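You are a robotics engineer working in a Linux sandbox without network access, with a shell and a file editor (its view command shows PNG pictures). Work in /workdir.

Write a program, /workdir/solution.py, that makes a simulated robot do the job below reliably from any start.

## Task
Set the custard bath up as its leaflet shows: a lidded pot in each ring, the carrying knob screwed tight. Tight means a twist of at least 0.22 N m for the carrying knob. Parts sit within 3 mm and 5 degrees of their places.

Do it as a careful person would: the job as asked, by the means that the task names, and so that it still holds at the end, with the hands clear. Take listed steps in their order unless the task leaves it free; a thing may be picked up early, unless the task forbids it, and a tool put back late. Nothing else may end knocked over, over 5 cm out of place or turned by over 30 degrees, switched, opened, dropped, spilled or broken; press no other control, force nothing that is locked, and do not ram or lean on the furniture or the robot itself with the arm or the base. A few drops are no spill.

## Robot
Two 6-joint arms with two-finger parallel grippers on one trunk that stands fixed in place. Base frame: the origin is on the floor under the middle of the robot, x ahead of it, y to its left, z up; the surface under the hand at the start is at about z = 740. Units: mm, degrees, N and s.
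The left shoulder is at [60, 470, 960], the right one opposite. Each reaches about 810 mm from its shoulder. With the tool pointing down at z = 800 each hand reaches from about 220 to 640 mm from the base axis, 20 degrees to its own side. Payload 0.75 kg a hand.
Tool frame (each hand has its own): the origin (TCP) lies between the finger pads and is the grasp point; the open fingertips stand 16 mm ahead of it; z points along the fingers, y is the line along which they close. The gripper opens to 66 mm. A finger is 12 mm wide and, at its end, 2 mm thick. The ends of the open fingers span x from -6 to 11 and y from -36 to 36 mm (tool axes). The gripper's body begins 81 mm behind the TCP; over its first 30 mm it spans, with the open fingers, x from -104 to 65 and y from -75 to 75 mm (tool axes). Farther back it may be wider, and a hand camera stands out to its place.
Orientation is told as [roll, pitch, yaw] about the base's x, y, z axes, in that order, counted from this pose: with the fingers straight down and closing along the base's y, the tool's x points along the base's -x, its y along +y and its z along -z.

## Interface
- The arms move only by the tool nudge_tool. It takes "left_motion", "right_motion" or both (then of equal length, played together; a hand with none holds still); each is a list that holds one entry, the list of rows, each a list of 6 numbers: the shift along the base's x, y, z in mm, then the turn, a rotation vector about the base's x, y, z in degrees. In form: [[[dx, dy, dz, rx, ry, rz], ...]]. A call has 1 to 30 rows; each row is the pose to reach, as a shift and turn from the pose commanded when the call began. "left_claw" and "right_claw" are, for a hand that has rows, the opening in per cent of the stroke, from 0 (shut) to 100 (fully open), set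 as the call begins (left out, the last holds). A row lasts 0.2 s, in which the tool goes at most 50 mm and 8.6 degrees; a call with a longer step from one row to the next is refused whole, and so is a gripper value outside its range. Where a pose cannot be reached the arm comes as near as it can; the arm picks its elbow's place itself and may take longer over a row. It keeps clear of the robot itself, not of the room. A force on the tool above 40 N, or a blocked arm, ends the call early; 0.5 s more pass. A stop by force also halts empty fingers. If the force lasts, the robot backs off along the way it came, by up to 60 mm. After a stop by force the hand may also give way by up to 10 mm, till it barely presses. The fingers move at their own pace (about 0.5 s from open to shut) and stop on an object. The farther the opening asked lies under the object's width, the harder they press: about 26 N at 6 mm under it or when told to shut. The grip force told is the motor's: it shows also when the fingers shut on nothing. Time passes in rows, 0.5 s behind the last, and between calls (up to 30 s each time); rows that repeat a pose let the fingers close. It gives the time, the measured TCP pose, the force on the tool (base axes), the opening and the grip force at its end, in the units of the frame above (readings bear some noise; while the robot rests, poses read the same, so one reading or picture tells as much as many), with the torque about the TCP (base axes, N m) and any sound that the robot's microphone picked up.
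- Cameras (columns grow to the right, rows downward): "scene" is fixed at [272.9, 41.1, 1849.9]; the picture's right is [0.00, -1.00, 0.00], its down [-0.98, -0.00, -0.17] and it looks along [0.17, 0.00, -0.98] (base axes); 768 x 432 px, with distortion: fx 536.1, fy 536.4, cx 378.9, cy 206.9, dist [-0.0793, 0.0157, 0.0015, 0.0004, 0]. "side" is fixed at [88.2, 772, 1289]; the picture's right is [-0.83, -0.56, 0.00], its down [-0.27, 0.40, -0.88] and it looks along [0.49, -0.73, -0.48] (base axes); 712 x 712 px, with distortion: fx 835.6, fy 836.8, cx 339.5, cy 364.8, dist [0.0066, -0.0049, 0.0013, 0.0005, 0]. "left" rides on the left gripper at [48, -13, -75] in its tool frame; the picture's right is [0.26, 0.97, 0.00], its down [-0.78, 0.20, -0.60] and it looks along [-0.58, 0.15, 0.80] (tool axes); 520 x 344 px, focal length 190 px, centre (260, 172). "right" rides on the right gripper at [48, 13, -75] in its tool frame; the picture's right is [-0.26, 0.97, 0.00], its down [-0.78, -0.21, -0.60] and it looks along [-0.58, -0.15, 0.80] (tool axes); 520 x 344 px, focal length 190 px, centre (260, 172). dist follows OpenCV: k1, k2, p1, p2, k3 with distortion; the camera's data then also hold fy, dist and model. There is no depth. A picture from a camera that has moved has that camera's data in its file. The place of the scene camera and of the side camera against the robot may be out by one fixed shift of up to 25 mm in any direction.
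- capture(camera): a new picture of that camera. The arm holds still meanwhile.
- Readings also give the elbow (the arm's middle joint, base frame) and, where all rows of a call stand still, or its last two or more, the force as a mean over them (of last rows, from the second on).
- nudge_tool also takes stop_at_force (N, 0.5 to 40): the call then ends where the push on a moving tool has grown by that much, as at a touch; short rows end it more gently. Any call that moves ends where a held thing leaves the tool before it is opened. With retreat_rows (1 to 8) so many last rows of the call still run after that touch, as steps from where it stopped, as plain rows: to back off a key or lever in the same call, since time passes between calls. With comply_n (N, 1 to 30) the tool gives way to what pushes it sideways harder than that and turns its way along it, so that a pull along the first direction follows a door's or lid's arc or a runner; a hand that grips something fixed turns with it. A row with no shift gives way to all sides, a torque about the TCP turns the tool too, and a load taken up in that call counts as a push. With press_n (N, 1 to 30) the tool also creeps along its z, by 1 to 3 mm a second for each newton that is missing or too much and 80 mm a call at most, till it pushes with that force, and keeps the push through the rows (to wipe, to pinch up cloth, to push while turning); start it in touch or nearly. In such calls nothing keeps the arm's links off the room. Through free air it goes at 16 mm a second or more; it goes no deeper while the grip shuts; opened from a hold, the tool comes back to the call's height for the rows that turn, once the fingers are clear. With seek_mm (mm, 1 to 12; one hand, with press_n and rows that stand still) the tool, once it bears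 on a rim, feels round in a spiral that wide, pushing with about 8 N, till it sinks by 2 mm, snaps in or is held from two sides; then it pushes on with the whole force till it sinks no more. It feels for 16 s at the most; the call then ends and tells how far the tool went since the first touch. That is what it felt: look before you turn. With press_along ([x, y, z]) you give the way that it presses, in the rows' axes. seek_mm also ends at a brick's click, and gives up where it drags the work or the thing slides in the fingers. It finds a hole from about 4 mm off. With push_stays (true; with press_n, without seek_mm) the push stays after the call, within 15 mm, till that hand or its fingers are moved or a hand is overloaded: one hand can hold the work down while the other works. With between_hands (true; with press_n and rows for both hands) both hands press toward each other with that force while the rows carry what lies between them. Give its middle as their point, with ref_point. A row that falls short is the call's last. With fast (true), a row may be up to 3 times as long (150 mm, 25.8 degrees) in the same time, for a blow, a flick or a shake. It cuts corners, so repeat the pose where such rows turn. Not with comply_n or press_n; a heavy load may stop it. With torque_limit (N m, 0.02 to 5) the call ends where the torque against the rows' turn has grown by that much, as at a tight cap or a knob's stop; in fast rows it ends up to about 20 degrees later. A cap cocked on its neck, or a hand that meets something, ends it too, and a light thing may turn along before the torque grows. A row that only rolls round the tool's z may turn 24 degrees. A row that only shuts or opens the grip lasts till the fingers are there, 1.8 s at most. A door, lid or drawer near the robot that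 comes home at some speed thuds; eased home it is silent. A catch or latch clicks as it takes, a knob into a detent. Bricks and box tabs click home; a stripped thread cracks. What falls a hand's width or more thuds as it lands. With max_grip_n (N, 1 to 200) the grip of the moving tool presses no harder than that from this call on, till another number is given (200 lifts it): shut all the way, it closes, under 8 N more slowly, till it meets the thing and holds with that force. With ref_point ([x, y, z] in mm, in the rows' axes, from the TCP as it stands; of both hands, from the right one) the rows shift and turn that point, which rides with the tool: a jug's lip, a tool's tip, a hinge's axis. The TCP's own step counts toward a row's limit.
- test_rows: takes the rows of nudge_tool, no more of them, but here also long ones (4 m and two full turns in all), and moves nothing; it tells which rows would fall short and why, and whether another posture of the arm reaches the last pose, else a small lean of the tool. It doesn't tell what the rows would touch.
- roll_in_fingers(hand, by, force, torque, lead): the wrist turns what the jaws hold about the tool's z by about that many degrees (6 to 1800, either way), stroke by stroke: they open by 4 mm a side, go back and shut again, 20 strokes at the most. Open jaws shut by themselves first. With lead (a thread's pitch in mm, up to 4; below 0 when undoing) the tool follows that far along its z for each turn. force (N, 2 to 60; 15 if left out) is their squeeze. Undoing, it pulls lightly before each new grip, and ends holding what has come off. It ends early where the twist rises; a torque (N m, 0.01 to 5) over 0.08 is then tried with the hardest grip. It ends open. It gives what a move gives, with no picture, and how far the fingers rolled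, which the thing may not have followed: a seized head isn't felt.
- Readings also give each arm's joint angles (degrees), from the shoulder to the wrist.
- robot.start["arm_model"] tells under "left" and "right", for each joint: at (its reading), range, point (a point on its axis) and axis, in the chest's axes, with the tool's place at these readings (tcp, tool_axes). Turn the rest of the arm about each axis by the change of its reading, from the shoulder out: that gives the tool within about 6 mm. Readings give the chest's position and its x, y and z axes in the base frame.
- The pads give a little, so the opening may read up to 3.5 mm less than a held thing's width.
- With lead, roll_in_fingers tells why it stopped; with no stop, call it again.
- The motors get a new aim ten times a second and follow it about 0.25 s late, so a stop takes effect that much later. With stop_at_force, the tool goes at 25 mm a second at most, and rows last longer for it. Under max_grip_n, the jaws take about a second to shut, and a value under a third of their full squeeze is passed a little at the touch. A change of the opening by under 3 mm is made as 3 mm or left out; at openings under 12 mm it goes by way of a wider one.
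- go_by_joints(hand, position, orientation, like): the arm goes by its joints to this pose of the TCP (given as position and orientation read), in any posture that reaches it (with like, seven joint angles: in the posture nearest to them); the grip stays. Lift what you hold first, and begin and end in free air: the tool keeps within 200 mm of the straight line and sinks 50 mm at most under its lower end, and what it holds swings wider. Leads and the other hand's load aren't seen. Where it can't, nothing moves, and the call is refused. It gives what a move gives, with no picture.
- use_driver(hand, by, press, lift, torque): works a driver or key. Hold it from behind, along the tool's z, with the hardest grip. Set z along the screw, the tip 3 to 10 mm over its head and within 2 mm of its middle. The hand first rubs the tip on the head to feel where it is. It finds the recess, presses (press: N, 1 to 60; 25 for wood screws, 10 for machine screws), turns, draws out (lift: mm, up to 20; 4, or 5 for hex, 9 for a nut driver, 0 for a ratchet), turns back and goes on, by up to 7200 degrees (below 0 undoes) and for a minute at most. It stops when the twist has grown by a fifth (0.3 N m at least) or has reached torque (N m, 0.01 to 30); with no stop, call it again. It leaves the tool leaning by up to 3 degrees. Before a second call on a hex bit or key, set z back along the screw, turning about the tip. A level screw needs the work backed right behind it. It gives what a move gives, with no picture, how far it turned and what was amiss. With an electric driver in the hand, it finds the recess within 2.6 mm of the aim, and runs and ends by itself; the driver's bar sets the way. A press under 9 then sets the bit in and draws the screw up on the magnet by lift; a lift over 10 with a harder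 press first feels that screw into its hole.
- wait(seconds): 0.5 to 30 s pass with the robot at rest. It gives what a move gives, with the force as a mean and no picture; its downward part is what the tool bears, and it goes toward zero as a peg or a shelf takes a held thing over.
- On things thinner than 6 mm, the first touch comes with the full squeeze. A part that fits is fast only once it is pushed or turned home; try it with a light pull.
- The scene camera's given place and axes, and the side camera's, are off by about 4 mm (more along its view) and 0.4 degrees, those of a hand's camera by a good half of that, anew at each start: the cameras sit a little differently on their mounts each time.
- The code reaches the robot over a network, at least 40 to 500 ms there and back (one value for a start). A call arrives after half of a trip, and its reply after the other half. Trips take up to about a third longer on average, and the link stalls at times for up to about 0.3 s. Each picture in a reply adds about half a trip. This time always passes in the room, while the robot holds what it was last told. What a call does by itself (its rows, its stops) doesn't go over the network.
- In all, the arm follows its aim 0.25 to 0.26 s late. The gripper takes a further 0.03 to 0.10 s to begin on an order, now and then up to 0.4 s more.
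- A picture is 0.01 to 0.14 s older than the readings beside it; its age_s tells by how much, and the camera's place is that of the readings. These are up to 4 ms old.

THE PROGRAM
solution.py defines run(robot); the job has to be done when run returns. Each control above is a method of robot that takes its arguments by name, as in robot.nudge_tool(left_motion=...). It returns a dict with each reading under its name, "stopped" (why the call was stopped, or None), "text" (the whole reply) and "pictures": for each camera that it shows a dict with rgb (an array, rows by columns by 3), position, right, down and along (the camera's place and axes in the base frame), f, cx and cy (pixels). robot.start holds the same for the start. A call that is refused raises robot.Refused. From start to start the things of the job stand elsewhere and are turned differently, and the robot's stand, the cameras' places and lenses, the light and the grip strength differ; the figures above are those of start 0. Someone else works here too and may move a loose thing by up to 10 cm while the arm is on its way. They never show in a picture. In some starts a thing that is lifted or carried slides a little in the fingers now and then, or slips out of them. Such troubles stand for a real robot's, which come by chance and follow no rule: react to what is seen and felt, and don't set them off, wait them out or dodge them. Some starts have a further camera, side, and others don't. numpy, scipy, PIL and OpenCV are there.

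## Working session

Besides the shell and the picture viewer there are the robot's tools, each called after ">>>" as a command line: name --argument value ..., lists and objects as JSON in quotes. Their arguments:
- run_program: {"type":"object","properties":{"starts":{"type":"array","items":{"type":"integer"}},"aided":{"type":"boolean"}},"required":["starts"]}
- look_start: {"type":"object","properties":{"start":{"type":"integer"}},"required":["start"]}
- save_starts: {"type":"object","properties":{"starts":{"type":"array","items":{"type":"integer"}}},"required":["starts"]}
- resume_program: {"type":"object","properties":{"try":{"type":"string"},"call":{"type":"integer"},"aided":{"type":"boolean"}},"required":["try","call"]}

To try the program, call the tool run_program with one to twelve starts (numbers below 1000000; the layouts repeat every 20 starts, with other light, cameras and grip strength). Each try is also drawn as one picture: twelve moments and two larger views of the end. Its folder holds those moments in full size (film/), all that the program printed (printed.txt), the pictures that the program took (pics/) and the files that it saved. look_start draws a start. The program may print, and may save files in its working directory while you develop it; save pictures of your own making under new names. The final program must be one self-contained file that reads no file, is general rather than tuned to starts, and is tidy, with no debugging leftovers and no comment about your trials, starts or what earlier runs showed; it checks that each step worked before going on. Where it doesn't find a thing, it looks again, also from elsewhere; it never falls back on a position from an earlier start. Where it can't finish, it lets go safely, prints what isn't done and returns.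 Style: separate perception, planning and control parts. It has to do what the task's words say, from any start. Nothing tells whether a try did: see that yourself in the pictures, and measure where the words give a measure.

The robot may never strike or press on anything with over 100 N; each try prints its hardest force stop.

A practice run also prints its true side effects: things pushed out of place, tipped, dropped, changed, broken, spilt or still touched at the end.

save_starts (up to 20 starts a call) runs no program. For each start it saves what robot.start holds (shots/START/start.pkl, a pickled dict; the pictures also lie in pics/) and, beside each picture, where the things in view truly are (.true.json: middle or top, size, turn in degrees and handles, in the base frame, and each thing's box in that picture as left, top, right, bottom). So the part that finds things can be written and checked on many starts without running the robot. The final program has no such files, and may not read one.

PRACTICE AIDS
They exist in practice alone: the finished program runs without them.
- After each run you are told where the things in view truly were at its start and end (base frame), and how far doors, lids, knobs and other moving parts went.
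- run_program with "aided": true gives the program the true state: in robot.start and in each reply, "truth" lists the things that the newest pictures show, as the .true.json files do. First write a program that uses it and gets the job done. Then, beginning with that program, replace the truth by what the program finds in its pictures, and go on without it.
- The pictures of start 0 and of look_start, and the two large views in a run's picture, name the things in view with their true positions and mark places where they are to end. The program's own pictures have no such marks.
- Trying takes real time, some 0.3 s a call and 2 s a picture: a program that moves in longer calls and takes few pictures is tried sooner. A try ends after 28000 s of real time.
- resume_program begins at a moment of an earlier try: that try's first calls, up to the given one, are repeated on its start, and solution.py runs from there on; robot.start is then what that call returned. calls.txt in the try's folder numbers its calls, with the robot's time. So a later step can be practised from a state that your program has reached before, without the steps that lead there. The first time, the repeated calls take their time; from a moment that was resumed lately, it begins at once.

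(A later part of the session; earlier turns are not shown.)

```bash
            self.estimate.note_load(arm.hand)
            if not self.holds(arm, part):
                return
            self.eyes.look(arm.hand, [part])
            if home and self.offset(part, seat)[2] < seat.play + 1.5:
                return
            self.rise(arm, seat.depth + 14 - self.offset(part, seat)[2])
        raise Trouble(f'the {part.kind.name} does not go down into its place')

    def release(self, arm, part):
        arm.slacken()
        pose = self.estimate.pose(part).upright()
        arm.set_fingers(release_opening(part.kind))
        self.estimate.put(part, pose, doubt(1.2, 1.5, 1.5, 3), self.estimate.riding(arm.hand, pose.p))
        self.estimate.note_load(arm.hand, 2)

    def set_down(self, arm, part, seat):
        """Carries a held part to its seat and leaves it there."""
        self.lower(arm, part, seat, self.carry(arm, part, seat))
        self.release(arm, part)
        self.estimate.shift([part], -UP * max(self.offset(part, seat)[2] - seat.play, 0))
        for _ in range(2):
            self.rise(arm, 30)
            if all(self.eyes.look(arm.hand, [part])):
                return
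            self.estimate.loosen([part], doubt(2, 4, 6, 0))
        part.lost = True
        raise Trouble(f'the {part.kind.name} is not where it was set down')

    # -- the pan

    def slide_pan(self, arm, spot):
        """Slides the pan, which the fingers are on, to a spot."""
        estimate, pan = self.estimate, self.estimate.first(PAN)
        first, strain = arm.tool, np.zeros(6)
        for _ in range(14):
            way = (spot - estimate.pose(pan).p) * (1, 1, 0)
            if norm(way) < 10:
                return
            before, stride = arm.tool(PAD), unit(way) * min(norm(way), 50)
            strain = arm.haul(first.shifted((before - first(PAD)) * (1, 1, 0) + stride), strain)
            estimate.shift(estimate.bath, (arm.tool(PAD) - before) * (1, 1, 0))
            estimate.loosen(estimate.bath, doubt(3, 0, 0, 4), Pose(arm.tool(PAD)))
            estimate.note_load(arm.hand, 2)
            self.expect(arm, estimate.bath)
        raise Trouble('the pan does not slide')
''')
open('60_job.py','w').write('''# ======================================================================================================
# The job
# ======================================================================================================

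POST_SEATS = {TRIVET: 5., SLEEVE: 32., HOLDER: 47.}     # heights above the pan's foot
KNOB_STARTED, KNOB_HOME = 120., 113.
POT_SEAT, LID_SEAT = -32.4, 52.                         # heights above the holder's foot and the pot's
FIRM_TWIST, LEAST_TWIST = .38, .3                       # N m as read, which includes the wrist's own friction
STROKE_END = 150 * DEG
ATTEMPTS = 5


class Job:
    """The steps of the leaflet. Each one can be begun again after trouble."""

    def __init__(self, robot):
        self.estimate = Estimate()
        self.eyes = Eyes(robot, self.estimate)
        self.handler = Handler(Rig(robot, self.estimate), self.eyes)
        self.pan, self.knob = self.estimate.first(PAN), self.estimate.first(KNOB)
        self.homes, self.pots = {}, []

    def steps(self):
        yield 'get the arms ready', self.prepare
        yield 'draw the pan within reach', self.draw_pan_near
        for kind, height in POST_SEATS.items():
            yield f'put the {kind.name} on the post', partial(self.fit, kind, Seat(self.pan, UP * height, POST_TOP - height))
        yield 'start the knob on its thread', self.start_knob
        yield 'screw the knob tight', self.tighten_knob
        for ring in range(4):
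            yield f'set pot {ring + 1} in its ring', partial(self.fit_pot, ring)
        for ring in range(4):
            yield f'put the lid on pot {ring + 1}', partial(self.fit_lid, ring)
        yield 'slide the pan back to where it stood', self.push_pan_back
        yield 'take the hands clear', self.handler.park

    def attempt(self, step):
        for left in reversed(range(ATTEMPTS)):
            try:
                return step()
            except Trouble as trouble:
                if not left:
                    raise
                print(f'{trouble}; trying again')
                self.free_hands()

    def free_hands(self):
        """Puts a held part back where it stood, or else down where it is."""
        for part in self.estimate.parts:
            arm = self.handler.arms.get(part.hand)
            if arm and self.handler.holds(arm, part):
                with suppress(Trouble):
                    self.handler.set_down(arm, part, table_seat(self.homes[part]))
                if part.hand:
                    arm.line(arm.tool.at_height(TABLE_Z + part.kind.grip_height), 5, free=False, stop_at_force=10)
                    self.handler.release(arm, part)

    # -- finding the parts

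    def prepare(self):
        for hand, arm in self.handler.arms.items():
            arm.start_at(rest_joints(hand))
            if not self.eyes.calibrate(hand):
                arm.roll(60 * DEG, WIDEST_ROLL)
                self.eyes.calibrate(hand)

    def loose(self, kind=None):
        return [part for part in self.estimate.known if not part.fitted and kind in (None, part.kind)]

    def survey(self, kind):
        """Checks that the loose parts are where they were and finds those that aren't. Gives the ones of a kind."""
        eyes, estimate = self.eyes, self.estimate

        def displaced():
            return [part for part in self.loose() if (part is self.pan or not eyes.in_pan(estimate.pose(part).p))
                    and not eyes.overview_shows(part)]

        self.handler.park()
        eyes.view_scene()
        for part in displaced():
            part.lost = True
        eyes.search_overview()
        for hand, posture in [(hand, posture) for hand in HANDS for posture in search_postures(hand)]:
            if self.loose(kind) and not self.pan.lost:
                break
            self.handler.travel(self.handler.arms[hand], posture)
            eyes.search_below(hand)
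        if self.pan.lost or not self.loose(kind):
            raise Trouble(f'the {"pan" if self.pan.lost else kind.name} is nowhere to be seen')
        self.homes.update({part: estimate.pose(part).p for part in self.loose()
                           if not eyes.in_pan(estimate.pose(part).p)})
        return self.loose(kind)

    # -- the pan

    def draw_pan_near(self):
        self.survey(PAN)
        pose, obstacles = self.estimate.pose(self.pan), Obstacles.of(self.estimate, self.estimate.bath)
        self.homes.setdefault(self.pan, pose.p)
        spot = work_spot(pose, obstacles)
        if norm(spot - pose.p) < 25:
            return
        hold, yaw = choose_rim_grip(pose.p, spot, Obstacles.of(self.estimate, [self.pan]))
        arm = self.handler.approach(self.pan, hold, yaw, approach_opening(PAN))
        self.handler.pinch(arm, PAN)
        try:
            self.handler.slide_pan(arm, spot)
        finally:
            arm.slacken()
            arm.set_fingers(release_opening(PAN))
        self.leave_pan(arm)

    def push_pan_back(self):
        self.survey(PAN)
        place, home = self.estimate.pose(self.pan).p, self.homes[self.pan]
        if norm(home - place) < 30:
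            return
        spot = home - 10 * unit(home - place)
        hold, yaw = choose_push(place, spot, Obstacles.of(self.estimate, [self.pan]))
        arm = self.handler.approach(self.pan, hold, yaw, FULL_OPENING, stand_off=12)
        arm.line(arm.tool.shifted(12 * heading(yaw)), 3, free=False)
        try:
            self.handler.slide_pan(arm, spot)
        finally:
            arm.line(arm.tool.shifted(-15 * heading(yaw)), free=False)
        self.leave_pan(arm)

    def leave_pan(self, arm):
        self.estimate.note_load(arm.hand, 3)
        self.estimate.loosen(self.estimate.bath, doubt(2, 0, 0, 2))
        self.handler.rise(arm, 80)
        self.handler.expect(arm, self.estimate.bath)

    # -- parts that are set in place

    def take(self, part, seat, holds):
        choices = grip_choices(holds, self.estimate.pose(part), seat.pose(self.estimate), seat.depth + 18,
                               Obstacles.of(self.estimate, [part]))
        return self.handler.take(part, *cheapest(choices, f'no hand can bring the {part.kind.name} to its place'))

    def fit(self, kind, seat):
        """Sets the nearest loose part of a kind into a seat, and checks how it sits."""
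        part = min(self.survey(kind), key=lambda part: norm(self.handler.offset(part, seat)))
        self.handler.set_down(self.take(part, seat, holds_for(kind)), part, seat)
        offset, pose = self.handler.offset(part, seat), self.estimate.pose(part)
        on_post = seat.base is self.pan
        if abs(offset[2]) > seat.play or norm(offset[:2]) > (4 if on_post else 2.3) or pose.tilt > (8 if on_post else 4) * DEG:
            raise Trouble(f'the {kind.name} does not sit right')
        pose = Pose(seat.pose(self.estimate).p + offset * (not on_post) * (1, 1, 0), turn_z(pose.yaw))
        self.estimate.put(part, pose, doubt(.4, .6, .4, 1), self.estimate.following(self.pan, pose.p))
        part.fitted = True
        return part

    def fit_pot(self, ring):
        holder = self.estimate.first(HOLDER)
        free = [centre for centre in RING_CENTRES
                if all(norm((self.estimate.pose(holder)(centre) - self.estimate.pose(pot).p)[:2]) > 20 for pot in self.pots)]
        centre = max(free, key=lambda centre: norm(self.estimate.pose(holder)(centre) - SHOULDER['right']))
        self.pots.append(self.fit(POT, Seat(holder, centre + UP * POT_SEAT, 3 - POT_SEAT)))

    def fit_lid(self, ring):
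        self.fit(LID, Seat(self.pots[ring], UP * LID_SEAT, 6))

    # -- the knob

    def start_knob(self):
        handler, estimate, knob = self.handler, self.estimate, self.knob
        seat = Seat(self.pan, UP * KNOB_STARTED, POST_TOP - KNOB_STARTED, 1.8)
        self.survey(KNOB)
        obstacles = Obstacles.of(estimate, [knob])
        if not grip_choices(rolling_holds(KNOB), estimate.pose(knob), seat.pose(estimate), 22, obstacles):
            hold = cheapest([(hold.best_yaw(seat.pose(estimate), obstacles, 22, 50)[0], hold) for hold, _ in rolling_holds(KNOB)], 'no hand can turn the knob')
            rest = table_seat(resting_spots(hold, obstacles, self.eyes.overview.roughness)[0])
            handler.set_down(self.take(knob, rest, holds_for(KNOB)), knob, rest)
        arm = self.take(knob, seat, rolling_holds(KNOB))
        handler.lower(arm, knob, seat, handler.carry(arm, knob, seat))
        arm.roll(-STROKE_END - arm.joints[5], 16 * DEG)
        cocked = arm.roll(2 * STROKE_END, 12 * DEG, torque_limit=.2)
        before = arm.tool
        arm.line(before.shifted(UP * 5), free=False)
        loose = arm.tool.p[2] > before.p[2] + 3
        arm.line(before, free=False)
        if cocked or loose or not handler.holds(arm, knob):
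            arm.roll(-STROKE_END - arm.joints[5], 16 * DEG)
            handler.rise(arm, 20)
            raise Trouble('the thread did not take the knob')
        handler.release(arm, knob)
        knob.fitted = True

    def tighten_knob(self):
        handler, estimate, knob = self.handler, self.estimate, self.knob
        arm = min(handler.arms.values(), key=lambda arm: norm(arm.tool.p - estimate.pose(knob).p))
        hold = Hold.leaning(arm.hand, KNOB, 0, False, ROLL_PAD)
        seat = Seat(self.pan, UP * KNOB_HOME, 0)
        for _ in range(14):
            arm.roll(-STROKE_END - arm.joints[5], WIDEST_ROLL)
            estimate.loosen(estimate.bath, doubt(.7, 0, 0, 1))
            handler.expect(arm, estimate.bath)
            place = seat.pose(estimate).p + UP * np.clip(handler.offset(knob, seat)[2], 0, KNOB_STARTED - KNOB_HOME)
            handler.reach(arm, hold.tool(place, (arm.tool @ hold.grip).yaw), 'knob')
            handler.grasp(arm, knob)
            twist = self.snug(arm) if arm.roll(2 * STROKE_END, 8 * DEG, torque_limit=.2) else 0
            handler.release(arm, knob)
            if twist > LEAST_TWIST:
                estimate.loosen(estimate.bath, doubt(.7, 0, 0, 6))
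                handler.expect(arm, estimate.bath)
                if handler.offset(knob, seat)[2] > seat.play:
                    raise Trouble('the knob binds before it is home')
                return
        raise Trouble('the knob does not come tight')

    def snug(self, arm):
        """Turns the seated knob on by degrees, bearing down so that the pan stays put. Gives the twist reached."""
        arm.line(arm.tool.shifted(UP * -6), free=False)
        twists = [0]
        while max(twists) < FIRM_TWIST and len(twists) < 22:
            arm.roll(DEG, .4 * DEG)
            twists.append(arm.twist)
        return max(twists)


def table_seat(place):
    """A seat on the table or on a board, whichever the part meets there."""
    return Seat(None, np.r_[place[:2], TABLE_Z], BOARD_Z - TABLE_Z, BOARD_Z - TABLE_Z + 3)


def run(robot):
    job = Job(robot)
    steps = list(job.steps())
    try:
        while steps:
            job.attempt(steps[0][1])
            steps.pop(0)
    except (Trouble, robot.Refused) as trouble:
        print(f'Giving up: {trouble}. Not done: {"; ".join(name for name, _ in steps)}.')
        with suppress(Trouble, robot.Refused):
            job.free_hands()
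            job.handler.park()
''')
sub('00_head.py',"from dataclasses import dataclass\n","from contextlib import suppress\nfrom dataclasses import dataclass\nfrom functools import partial\n")
E
python /tmp/e.py && python dev/build.py final
```

```text
1858 lines
```

```bash
cd /workdir && ls . src dev runs && wc -l src/* dev/*.py
```

```text
.:
dev
old
pics
runs
shots
solution.py
src
start0

dev:
a.png
b.png
base.py
build.py
c.png
calls.py
cams.pkl
col.py
crop.py
crops.py
ctl.py
dims.py
edit.py
fing.pkl
fing0.py
fing1.py
fing2.py
fitkin.py
geo.pkl
geo.py
geo2.py
geo3.py
harness.py
jit.py
kin.py
lib.py
mont.py
mount.py
ov.py
ov0.png
ov1.png
overview.py
ovs.png
ovside.py
reg.py
stair.py
t.py
t1.py
t2.py
x_ctl.py
x_knob.py
x_pots.py
zoom.py

runs:
002_start1
003_start0
004_start0
005_start0
006_start0
006_start16
006_start5
007_start1
007_start12
007_start14
007_start8
008_start2
009_start0
010_start0
011_start0
011_start5
012_start5
013_start5
014_start5

src:
00_head.py
10_geometry.py
15_parts.py
20_picture.py
25_search.py
30_estimate.py
35_eyes.py
40_planning.py
50_control.py
55_handling.py
60_job.py
    13 src/00_head.py
   244 src/10_geometry.py
    77 src/15_parts.py
   232 src/20_picture.py
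    92 src/25_search.py
   215 src/30_estimate.py
    96 src/35_eyes.py
   280 src/40_planning.py
   138 src/50_control.py
   213 src/55_handling.py
   238 src/60_job.py
    68 dev/base.py
    14 dev/build.py
    10 dev/calls.py
    23 dev/col.py
     4 dev/crop.py
     8 dev/crops.py
    21 dev/ctl.py
    48 dev/dims.py
     5 dev/edit.py
    26 dev/fing0.py
    25 dev/fing1.py
    44 dev/fing2.py
    16 dev/fitkin.py
   123 dev/geo.py
    29 dev/geo2.py
    26 dev/geo3.py
    44 dev/harness.py
    10 dev/jit.py
    41 dev/kin.py
    26 dev/lib.py
    11 dev/mont.py
    12 dev/mount.py
    12 dev/ov.py
    13 dev/overview.py
     9 dev/ovside.py
    24 dev/reg.py
    22 dev/stair.py
     4 dev/t.py
    32 dev/t1.py
    14 dev/t2.py
    16 dev/x_ctl.py
    23 dev/x_knob.py
     8 dev/x_pots.py
    18 dev/zoom.py
  2667 total
```

```bash
cd /workdir && cat src/00_head.py src/10_geometry.py src/15_parts.py
```

```text
"""Sets the custard bath up: trivet, sleeve, ring holder and knob on the pan's post, then four lidded pots.

The parts of this file are geometry, perception, planning, control and the job's steps.
Lengths are in mm and angles in radians, in the robot's base frame unless another frame is named.
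"""
import itertools
from contextlib import suppress
from dataclasses import dataclass
from functools import partial

import cv2
import numpy as np
from scipy.spatial.transform import Rotation
# ======================================================================================================
# Geometry: poses, the arms and the shapes of the parts
# ======================================================================================================

DEG = np.pi / 180
UP = np.array([0., 0., 1.])
HANDS = ('left', 'right')
SIDE = {'left': 1, 'right': -1}
SHOULDER = {hand: np.array([60., 470. * SIDE[hand], 960.]) for hand in HANDS}
UPPER_ARM, ELBOW_CRANK = np.hypot(300, 59.55), np.arctan2(59.55, 300)
FOREARM, HAND_LENGTH = 300., 199.74
JOINT_LOW = np.array([-175, -104, 2, -175, -105, -175]) * DEG
JOINT_HIGH = np.array([175, 70, 178, 175, 126, 175]) * DEG
JOINT_LEVERS = np.array([550, 450, 400, 250, 250, 250])
FINGERS_DOWN = np.diag([-1., 1., -1.])
FULL_OPENING = 66.
PAD = np.array([3., 0., 9.])        # the middle of the fingers' ends, in the tool frame
TABLE_Z, BOARD_Z = 740., 750.


def norm(v):
    return np.linalg.norm(v, axis=-1)


def unit(v):
    return v / (norm(v)[..., None] + 1e-12)


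def wrap(angle, period=2 * np.pi):
    return (angle + period / 2) % period - period / 2


def bearing(v):
    return np.arctan2(v[1], v[0])


def heading(angle):
    return np.array([np.cos(angle), np.sin(angle), 0.])


def skew(v):
    return np.array([[0, -v[2], v[1]], [v[2], 0, -v[0]], [-v[1], v[0], 0]])


def turn(vector):
    """The rotation matrix of a rotation vector."""
    angle, k = np.linalg.norm(vector) + 1e-12, skew(vector)
    return np.eye(3) + np.sin(angle) / angle * k + (1 - np.cos(angle)) / angle ** 2 * k @ k


def turn_of(matrix):
    return Rotation.from_matrix(matrix).as_rotvec()


def turn_y(angle):
    c, s = np.cos(angle), np.sin(angle)
    return np.array([[c, 0, s], [0, 1, 0], [-s, 0, c]])


def turn_z(angle):
    c, s = np.cos(angle), np.sin(angle)
    return np.array([[c, -s, 0], [s, c, 0], [0, 0, 1]])


class Pose:
    """A position p and axes R. `a @ b` chains two poses, `a(points)` takes points out of a's frame."""

    def __init__(self, p=(0, 0, 0), R=np.eye(3)):
        self.p, self.R = np.array(p, float), R

    def __matmul__(self, other):
        return Pose(self.p + self.R @ other.p, self.R @ other.R)

    def __call__(self, points):
        return np.asarray(points) @ self.R.T + self.p

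    @property
    def inverse(self):
        return Pose(-self.R.T @ self.p, self.R.T)

    @property
    def yaw(self):
        return np.arctan2(self.R[1, 0] - self.R[0, 1], self.R[0, 0] + self.R[1, 1])

    @property
    def tilt(self):
        return np.arccos(np.clip(self.R[2, 2], -1, 1))

    def shifted(self, shift):
        return Pose(self.p + shift, self.R)

    def at_height(self, z):
        return Pose((self.p[0], self.p[1], z), self.R)

    def upright(self):
        return Pose(self.p, turn_z(self.yaw))

    def moved(self, step):
        """This pose after a step: a shift and a turn about its own origin, both in the outer axes."""
        return Pose(self.p + step[:3], turn(step[3:]) @ self.R)

    def step_to(self, other):
        return np.r_[other.p - self.p, turn_of(other.R @ self.R.T)]


def poses_between(start, end, length, angle):
    step = start.step_to(end)
    count = int(max(norm(step[:3]) / length, norm(step[3:]) / angle)) + 1
    return [start.moved(step * (i + 1) / count) for i in range(count)]


def eased(count):
    """Shares from 0 (left out) to 1 that begin and end gently."""
    return (1 - np.cos(np.arange(1, count + 1) / count * np.pi)) / 2


def carry_step(axes, lever):
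    """Maps a step given in `axes` to the step, in outer axes, of a point that rides along at `lever`."""
    return np.block([[axes, -skew(lever) @ axes], [np.zeros((3, 3)), axes]])


def arm_chain(hand, q):
    """The tool's pose at joint angles q, with a point on each joint's axis and that axis."""
    waist = turn_z(q[0])
    elbow = SHOULDER[hand] + waist @ turn_y(q[1] + ELBOW_CRANK)[:, 2] * UPPER_ARM
    forearm = waist @ turn_y(q[1] + q[2]) @ turn_z(q[3])
    wrist = elbow + forearm[:, 2] * FOREARM
    axes = forearm @ turn_y(q[4]) @ turn_z(q[5])
    return (Pose(wrist + axes[:, 2] * HAND_LENGTH, axes),
            np.array([SHOULDER[hand], SHOULDER[hand], elbow, wrist, wrist, wrist]),
            np.array([UP, waist[:, 1], waist[:, 1], forearm[:, 2], forearm[:, 1], axes[:, 2]]))


def tool_at(hand, q):
    return arm_chain(hand, q)[0]


def arm_jacobian(hand, q):
    tool, points, axes = arm_chain(hand, q)
    return np.c_[np.cross(axes, tool.p - points), axes].T


def wrist_vector(hand, tool):
    return tool.p - tool.R[:, 2] * HAND_LENGTH - SHOULDER[hand]


def joints_for(hand, tool):
    """Joint angles for a tool pose, elbow up; the arm is simply stretched if the pose is too far away."""
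    wrist = wrist_vector(hand, tool)
    span = min(norm(wrist), UPPER_ARM + FOREARM - 1e-3)
    lift = np.arccos((UPPER_ARM ** 2 + span ** 2 - FOREARM ** 2) / (2 * UPPER_ARM * span))
    inner = np.arccos((UPPER_ARM ** 2 + FOREARM ** 2 - span ** 2) / (2 * UPPER_ARM * FOREARM))
    shoulder = np.arctan2(norm(wrist[:2]), wrist[2]) - lift - ELBOW_CRANK
    elbow = np.pi - inner + ELBOW_CRANK
    rest = (turn_z(bearing(wrist)) @ turn_y(shoulder + elbow)).T @ tool.R
    return np.array([bearing(wrist), shoulder, elbow, bearing(rest[:, 2]),
                     np.arccos(np.clip(rest[2, 2], -1, 1)), np.arctan2(rest[2, 1], -rest[2, 0])])


def weight_torques(hand, q):
    """How hard the arm's own weight pulls on each joint, in rough units of about one."""
    tool, points, axes = arm_chain(hand, q)
    pull = np.cross(tool.R[:, 2], -UP)
    elbow = np.sin(q[1] + q[2]) + .3 * pull @ axes[1]
    return np.array([0, 1.4 * np.sin(q[1] + ELBOW_CRANK) + elbow, elbow, pull @ axes[3], pull @ axes[4], 0])


def tool_axes(azimuth, lean, camera_ahead=False):
    """Fingers pointing down and leaning towards `azimuth`, closing across that direction."""
    return turn_z(azimuth) @ turn_y(-lean) @ FINGERS_DOWN @ turn_z(np.pi * camera_ahead)


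def section(corners, lobes=0, depth=0.):
    """A cross-section of radius one, round or with lobes."""
    a = np.arange(corners) * 2 * np.pi / corners
    return np.c_[np.cos(a), np.sin(a)] * (1 - depth * np.sin(lobes * a / 2) ** 2)[:, None]


SQUARE = np.array([[1., 1.], [-1., 1.], [-1., -1.], [1., -1.]])


def sweep(cross_section, profile, place=Pose()):
    """A surface through scaled cross-sections.

    The profile runs from the foot outward, up and inward. Each of its points is (radius, z) and may add
    the material from there on; such a point is also a line that shows where it is no outline.
    """
    grid = place([np.c_[cross_section * point[0], np.full(len(cross_section), point[1])] for point in profile])
    materials = list(itertools.accumulate((point[2:] for point in profile), lambda old, new: new or old))
    return grid, [m[0] for m in materials[:-1]], [len(point) > 2 for point in profile]


def rod(start, end, radius, material):
    along = np.subtract(end, start)
    z = unit(along)
    x = unit(np.cross(UP, z))
    return sweep(section(16), [(radius, 0, material), (radius, norm(along))], Pose(start, np.c_[x, np.cross(z, x), z]))


class Mesh:
    """Flat four-cornered faces, and the edges between them."""

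    def __init__(self, *sweeps):
        faces, materials, edges, neighbours, marked = [], [], [], [], []
        for grid, row_materials, row_marks in sweeps:
            first, count = len(faces), grid.shape[1]
            for i, j in itertools.product(range(len(grid) - 1), range(count)):
                k, face = (j + 1) % count, first + i * count + j
                faces.append([grid[i, j], grid[i, k], grid[i + 1, k], grid[i + 1, j]])
                materials.append(row_materials[i])
                edges.append([grid[i, k], grid[i + 1, k]])
                neighbours.append([face, first + i * count + k])
                marked.append(False)
                if i:
                    edges.append([grid[i, j], grid[i, k]])
                    neighbours.append([face, face - count])
                    marked.append(row_marks[i])
        self.faces, self.materials = np.array(faces), np.array(materials)
        self.edges, self.neighbours, self.marked = np.array(edges), np.array(neighbours), np.array(marked)
        self.centres = self.faces.mean(1)
        self.areas = np.cross(self.faces[:, 2] - self.faces[:, 0], self.faces[:, 3] - self.faces[:, 1]) / 2
        self.middle = (self.faces.min((0, 1)) + self.faces.max((0, 1))) / 2
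        self.extent = norm(self.faces - self.middle).max()

    def facing(self, eye):
        return ((eye - self.centres) * self.areas).sum(1) > 0

    def outline(self, eye):
        """Numbers of the edges that show as lines from `eye`, unless something lies before them."""
        first, second = self.facing(eye)[self.neighbours].T
        return np.flatnonzero((first != second) | (self.marked & first))

    def hides(self, eye, points):
        """Which of the points lie behind this mesh as seen from `eye`."""
        rays = points - eye
        hidden = norm(np.cross(unit(rays), self.middle - eye)) < self.extent
        if hidden.any():
            front = self.facing(eye)
            corners = self.faces[front] - eye
            walls = np.cross(corners, np.roll(corners, -1, axis=1))
            normals = unit(self.areas[front])
            behind = (normals @ rays[hidden].T) < (normals * corners[:, 0]).sum(1)[:, None] - .2
            hidden[hidden] = (behind & (walls @ rays[hidden].T <= 0).all(1)).any(0)
        return hidden
POST_TOP, WALL_RADIUS = 123.5, 102.
RING_CENTRES = [np.array([41. * x, 41. * y, 0.]) for x in (1, -1) for y in (1, -1)]


def pan_mesh():
    bowl = sweep(section(96), [(99, 0, 'blue'), (105.7, 39.8, 'black'), (104.4, 42), (102.5, 39.8, 'cream'),
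                               (96, 8), (90, 4), (7, 4)])
    post = sweep(SQUARE, [(6, 4, 'steel'), (6, 107.9, 'steel'), (4.2, 112.3), (0, 112.3)])
    stud = sweep(section(16), [(3.9, 112.3, 'steel'), (3.9, 121.7), (3, POST_TOP, 'steel'), (0, POST_TOP)])
    bends = np.array([(103, -28.3, 33.1), (127.7, -21.1, 36), (127.7, 21.1, 36), (103, 28.3, 33.1)])
    handles = [rod(a * (s, s, 1), b * (s, s, 1), 4.2, 'blue') for s in (1, -1) for a, b in zip(bends, bends[1:])]
    return Mesh(bowl, post, stud, *handles)


def post_end_mesh():
    """The post as it shows from above, through the trivet's bore."""
    return Mesh(sweep(SQUARE, [(5.6, 90, 'steel'), (5.6, 107.9), (0, 108)]),
                sweep(section(16), [(3.3, 122.5, 'steel'), (3.3, POST_TOP), (0, POST_TOP)]))


def trivet_mesh():
    plate = sweep(section(96), [(13.5, 9, 'steel'), (91, 9), (91, 9.7), (13.5, 9.7)])
    hub = sweep(section(32), [(13.5, 9.7, 'steel'), (13.5, 27, 'steel'), (8.87, 27, 'black'), (8.87, 2.7), (14, 0)])
    return Mesh(plate, hub)


def sleeve_mesh():
    return Mesh(sweep(section(32), [(11, 0, 'red'), (14.4, 0), (14.4, 14), (13.8, 15), (9.96, 15, 'red'),
                                    (8.9, 1.8), (11, 0)]))


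def holder_mesh():
    ring = [(28.5, 2.5, 'steel'), (33.7, 2.5), (33.7, 3), (28.5, 3), (28.5, 2.5), (33.7, 2.5)]
    tube = sweep(SQUARE, [(10.5, 3, 'steel'), (10.5, 66, 'steel'), (6.2, 66, 'black'), (6.2, 0)])
    return Mesh(tube, *(sweep(section(40), ring, Pose(centre)) for centre in RING_CENTRES))


def knob_mesh():
    boss = sweep(section(24), [(0, 0, 'black'), (9.8, 0), (11, 15)])
    head = sweep(section(48, 8, .095), [(0, 15, 'black'), (18.75, 15), (18.75, 26.3), (10, 26.3)])
    top = sweep(section(32), [(17, 26.3, 'black'), (16.25, 29), (0, 29)])
    return Mesh(boss, head, top)


def pot_mesh():
    return Mesh(sweep(section(48), [(0, 0, 'clay'), (21, 0), (25.35, 8), (26, 18), (25.25, 58, 'white'),
                                    (23.15, 58, 'white'), (23.15, 46, 'custard'), (0, 46)]))


def lid_mesh():
    return Mesh(sweep(section(48), [(0, 0, 'white'), (21, 0), (22, 7.3), (26.6, 7.3), (26.6, 8.6),
                                    (6.7, 16.7, 'clay'), (8.3, 28), (6.7, 30), (0, 30)]))


@dataclass(frozen=True, eq=False)
class Kind:
    """What is known of a sort of part. Its frame stands in the middle of its foot, z up."""
    name: str
    mesh: Mesh
    radius: float
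    grip_height: float
    grip_width: float       # as the gripper reads it
    columns: tuple          # its room, as tubes (x, y, inner radius, outer radius, top); the first one is gripped
    period: float = 0.      # the turn after which it looks the same again; 0 if it is round


PAN = Kind('pan', pan_mesh(), 106, 33, 4.3, ((0, 0, 98, 106, 42), (0, 0, 0, 8.5, 110), (0, 0, 0, 4, POST_TOP),
                                            (108, 0, 0, 33, 41), (-108, 0, 0, 33, 41)), np.pi)
TRIVET = Kind('trivet', trivet_mesh(), 91, 21, 26.4, ((0, 0, 0, 14, 27), (0, 0, 0, 91, 10)))
SLEEVE = Kind('sleeve', sleeve_mesh(), 14.5, 11, 27.3, ((0, 0, 0, 14.5, 15),))
HOLDER = Kind('holder', holder_mesh(), 92, 52, 20.5, ((0, 0, 0, 15, 66), (0, 0, 0, 28, 3),
                                                      *((x, y, 28.5, 34, 3) for x, y, _ in RING_CENTRES)), np.pi / 2)
KNOB = Kind('knob', knob_mesh(), 19, 20, 36.3, ((0, 0, 0, 19, 29),), np.pi / 4)
POT = Kind('pot', pot_mesh(), 26, 47, 51, ((0, 0, 0, 26, 58),))
LID = Kind('lid', lid_mesh(), 27, 25, 15.4, ((0, 0, 0, 9, 30), (0, 0, 0, 27, 12)))
STOCK = {PAN: 1, TRIVET: 1, LID: 4, SLEEVE: 1, POT: 4, KNOB: 1, HOLDER: 1}
POST_END = post_end_mesh()
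```

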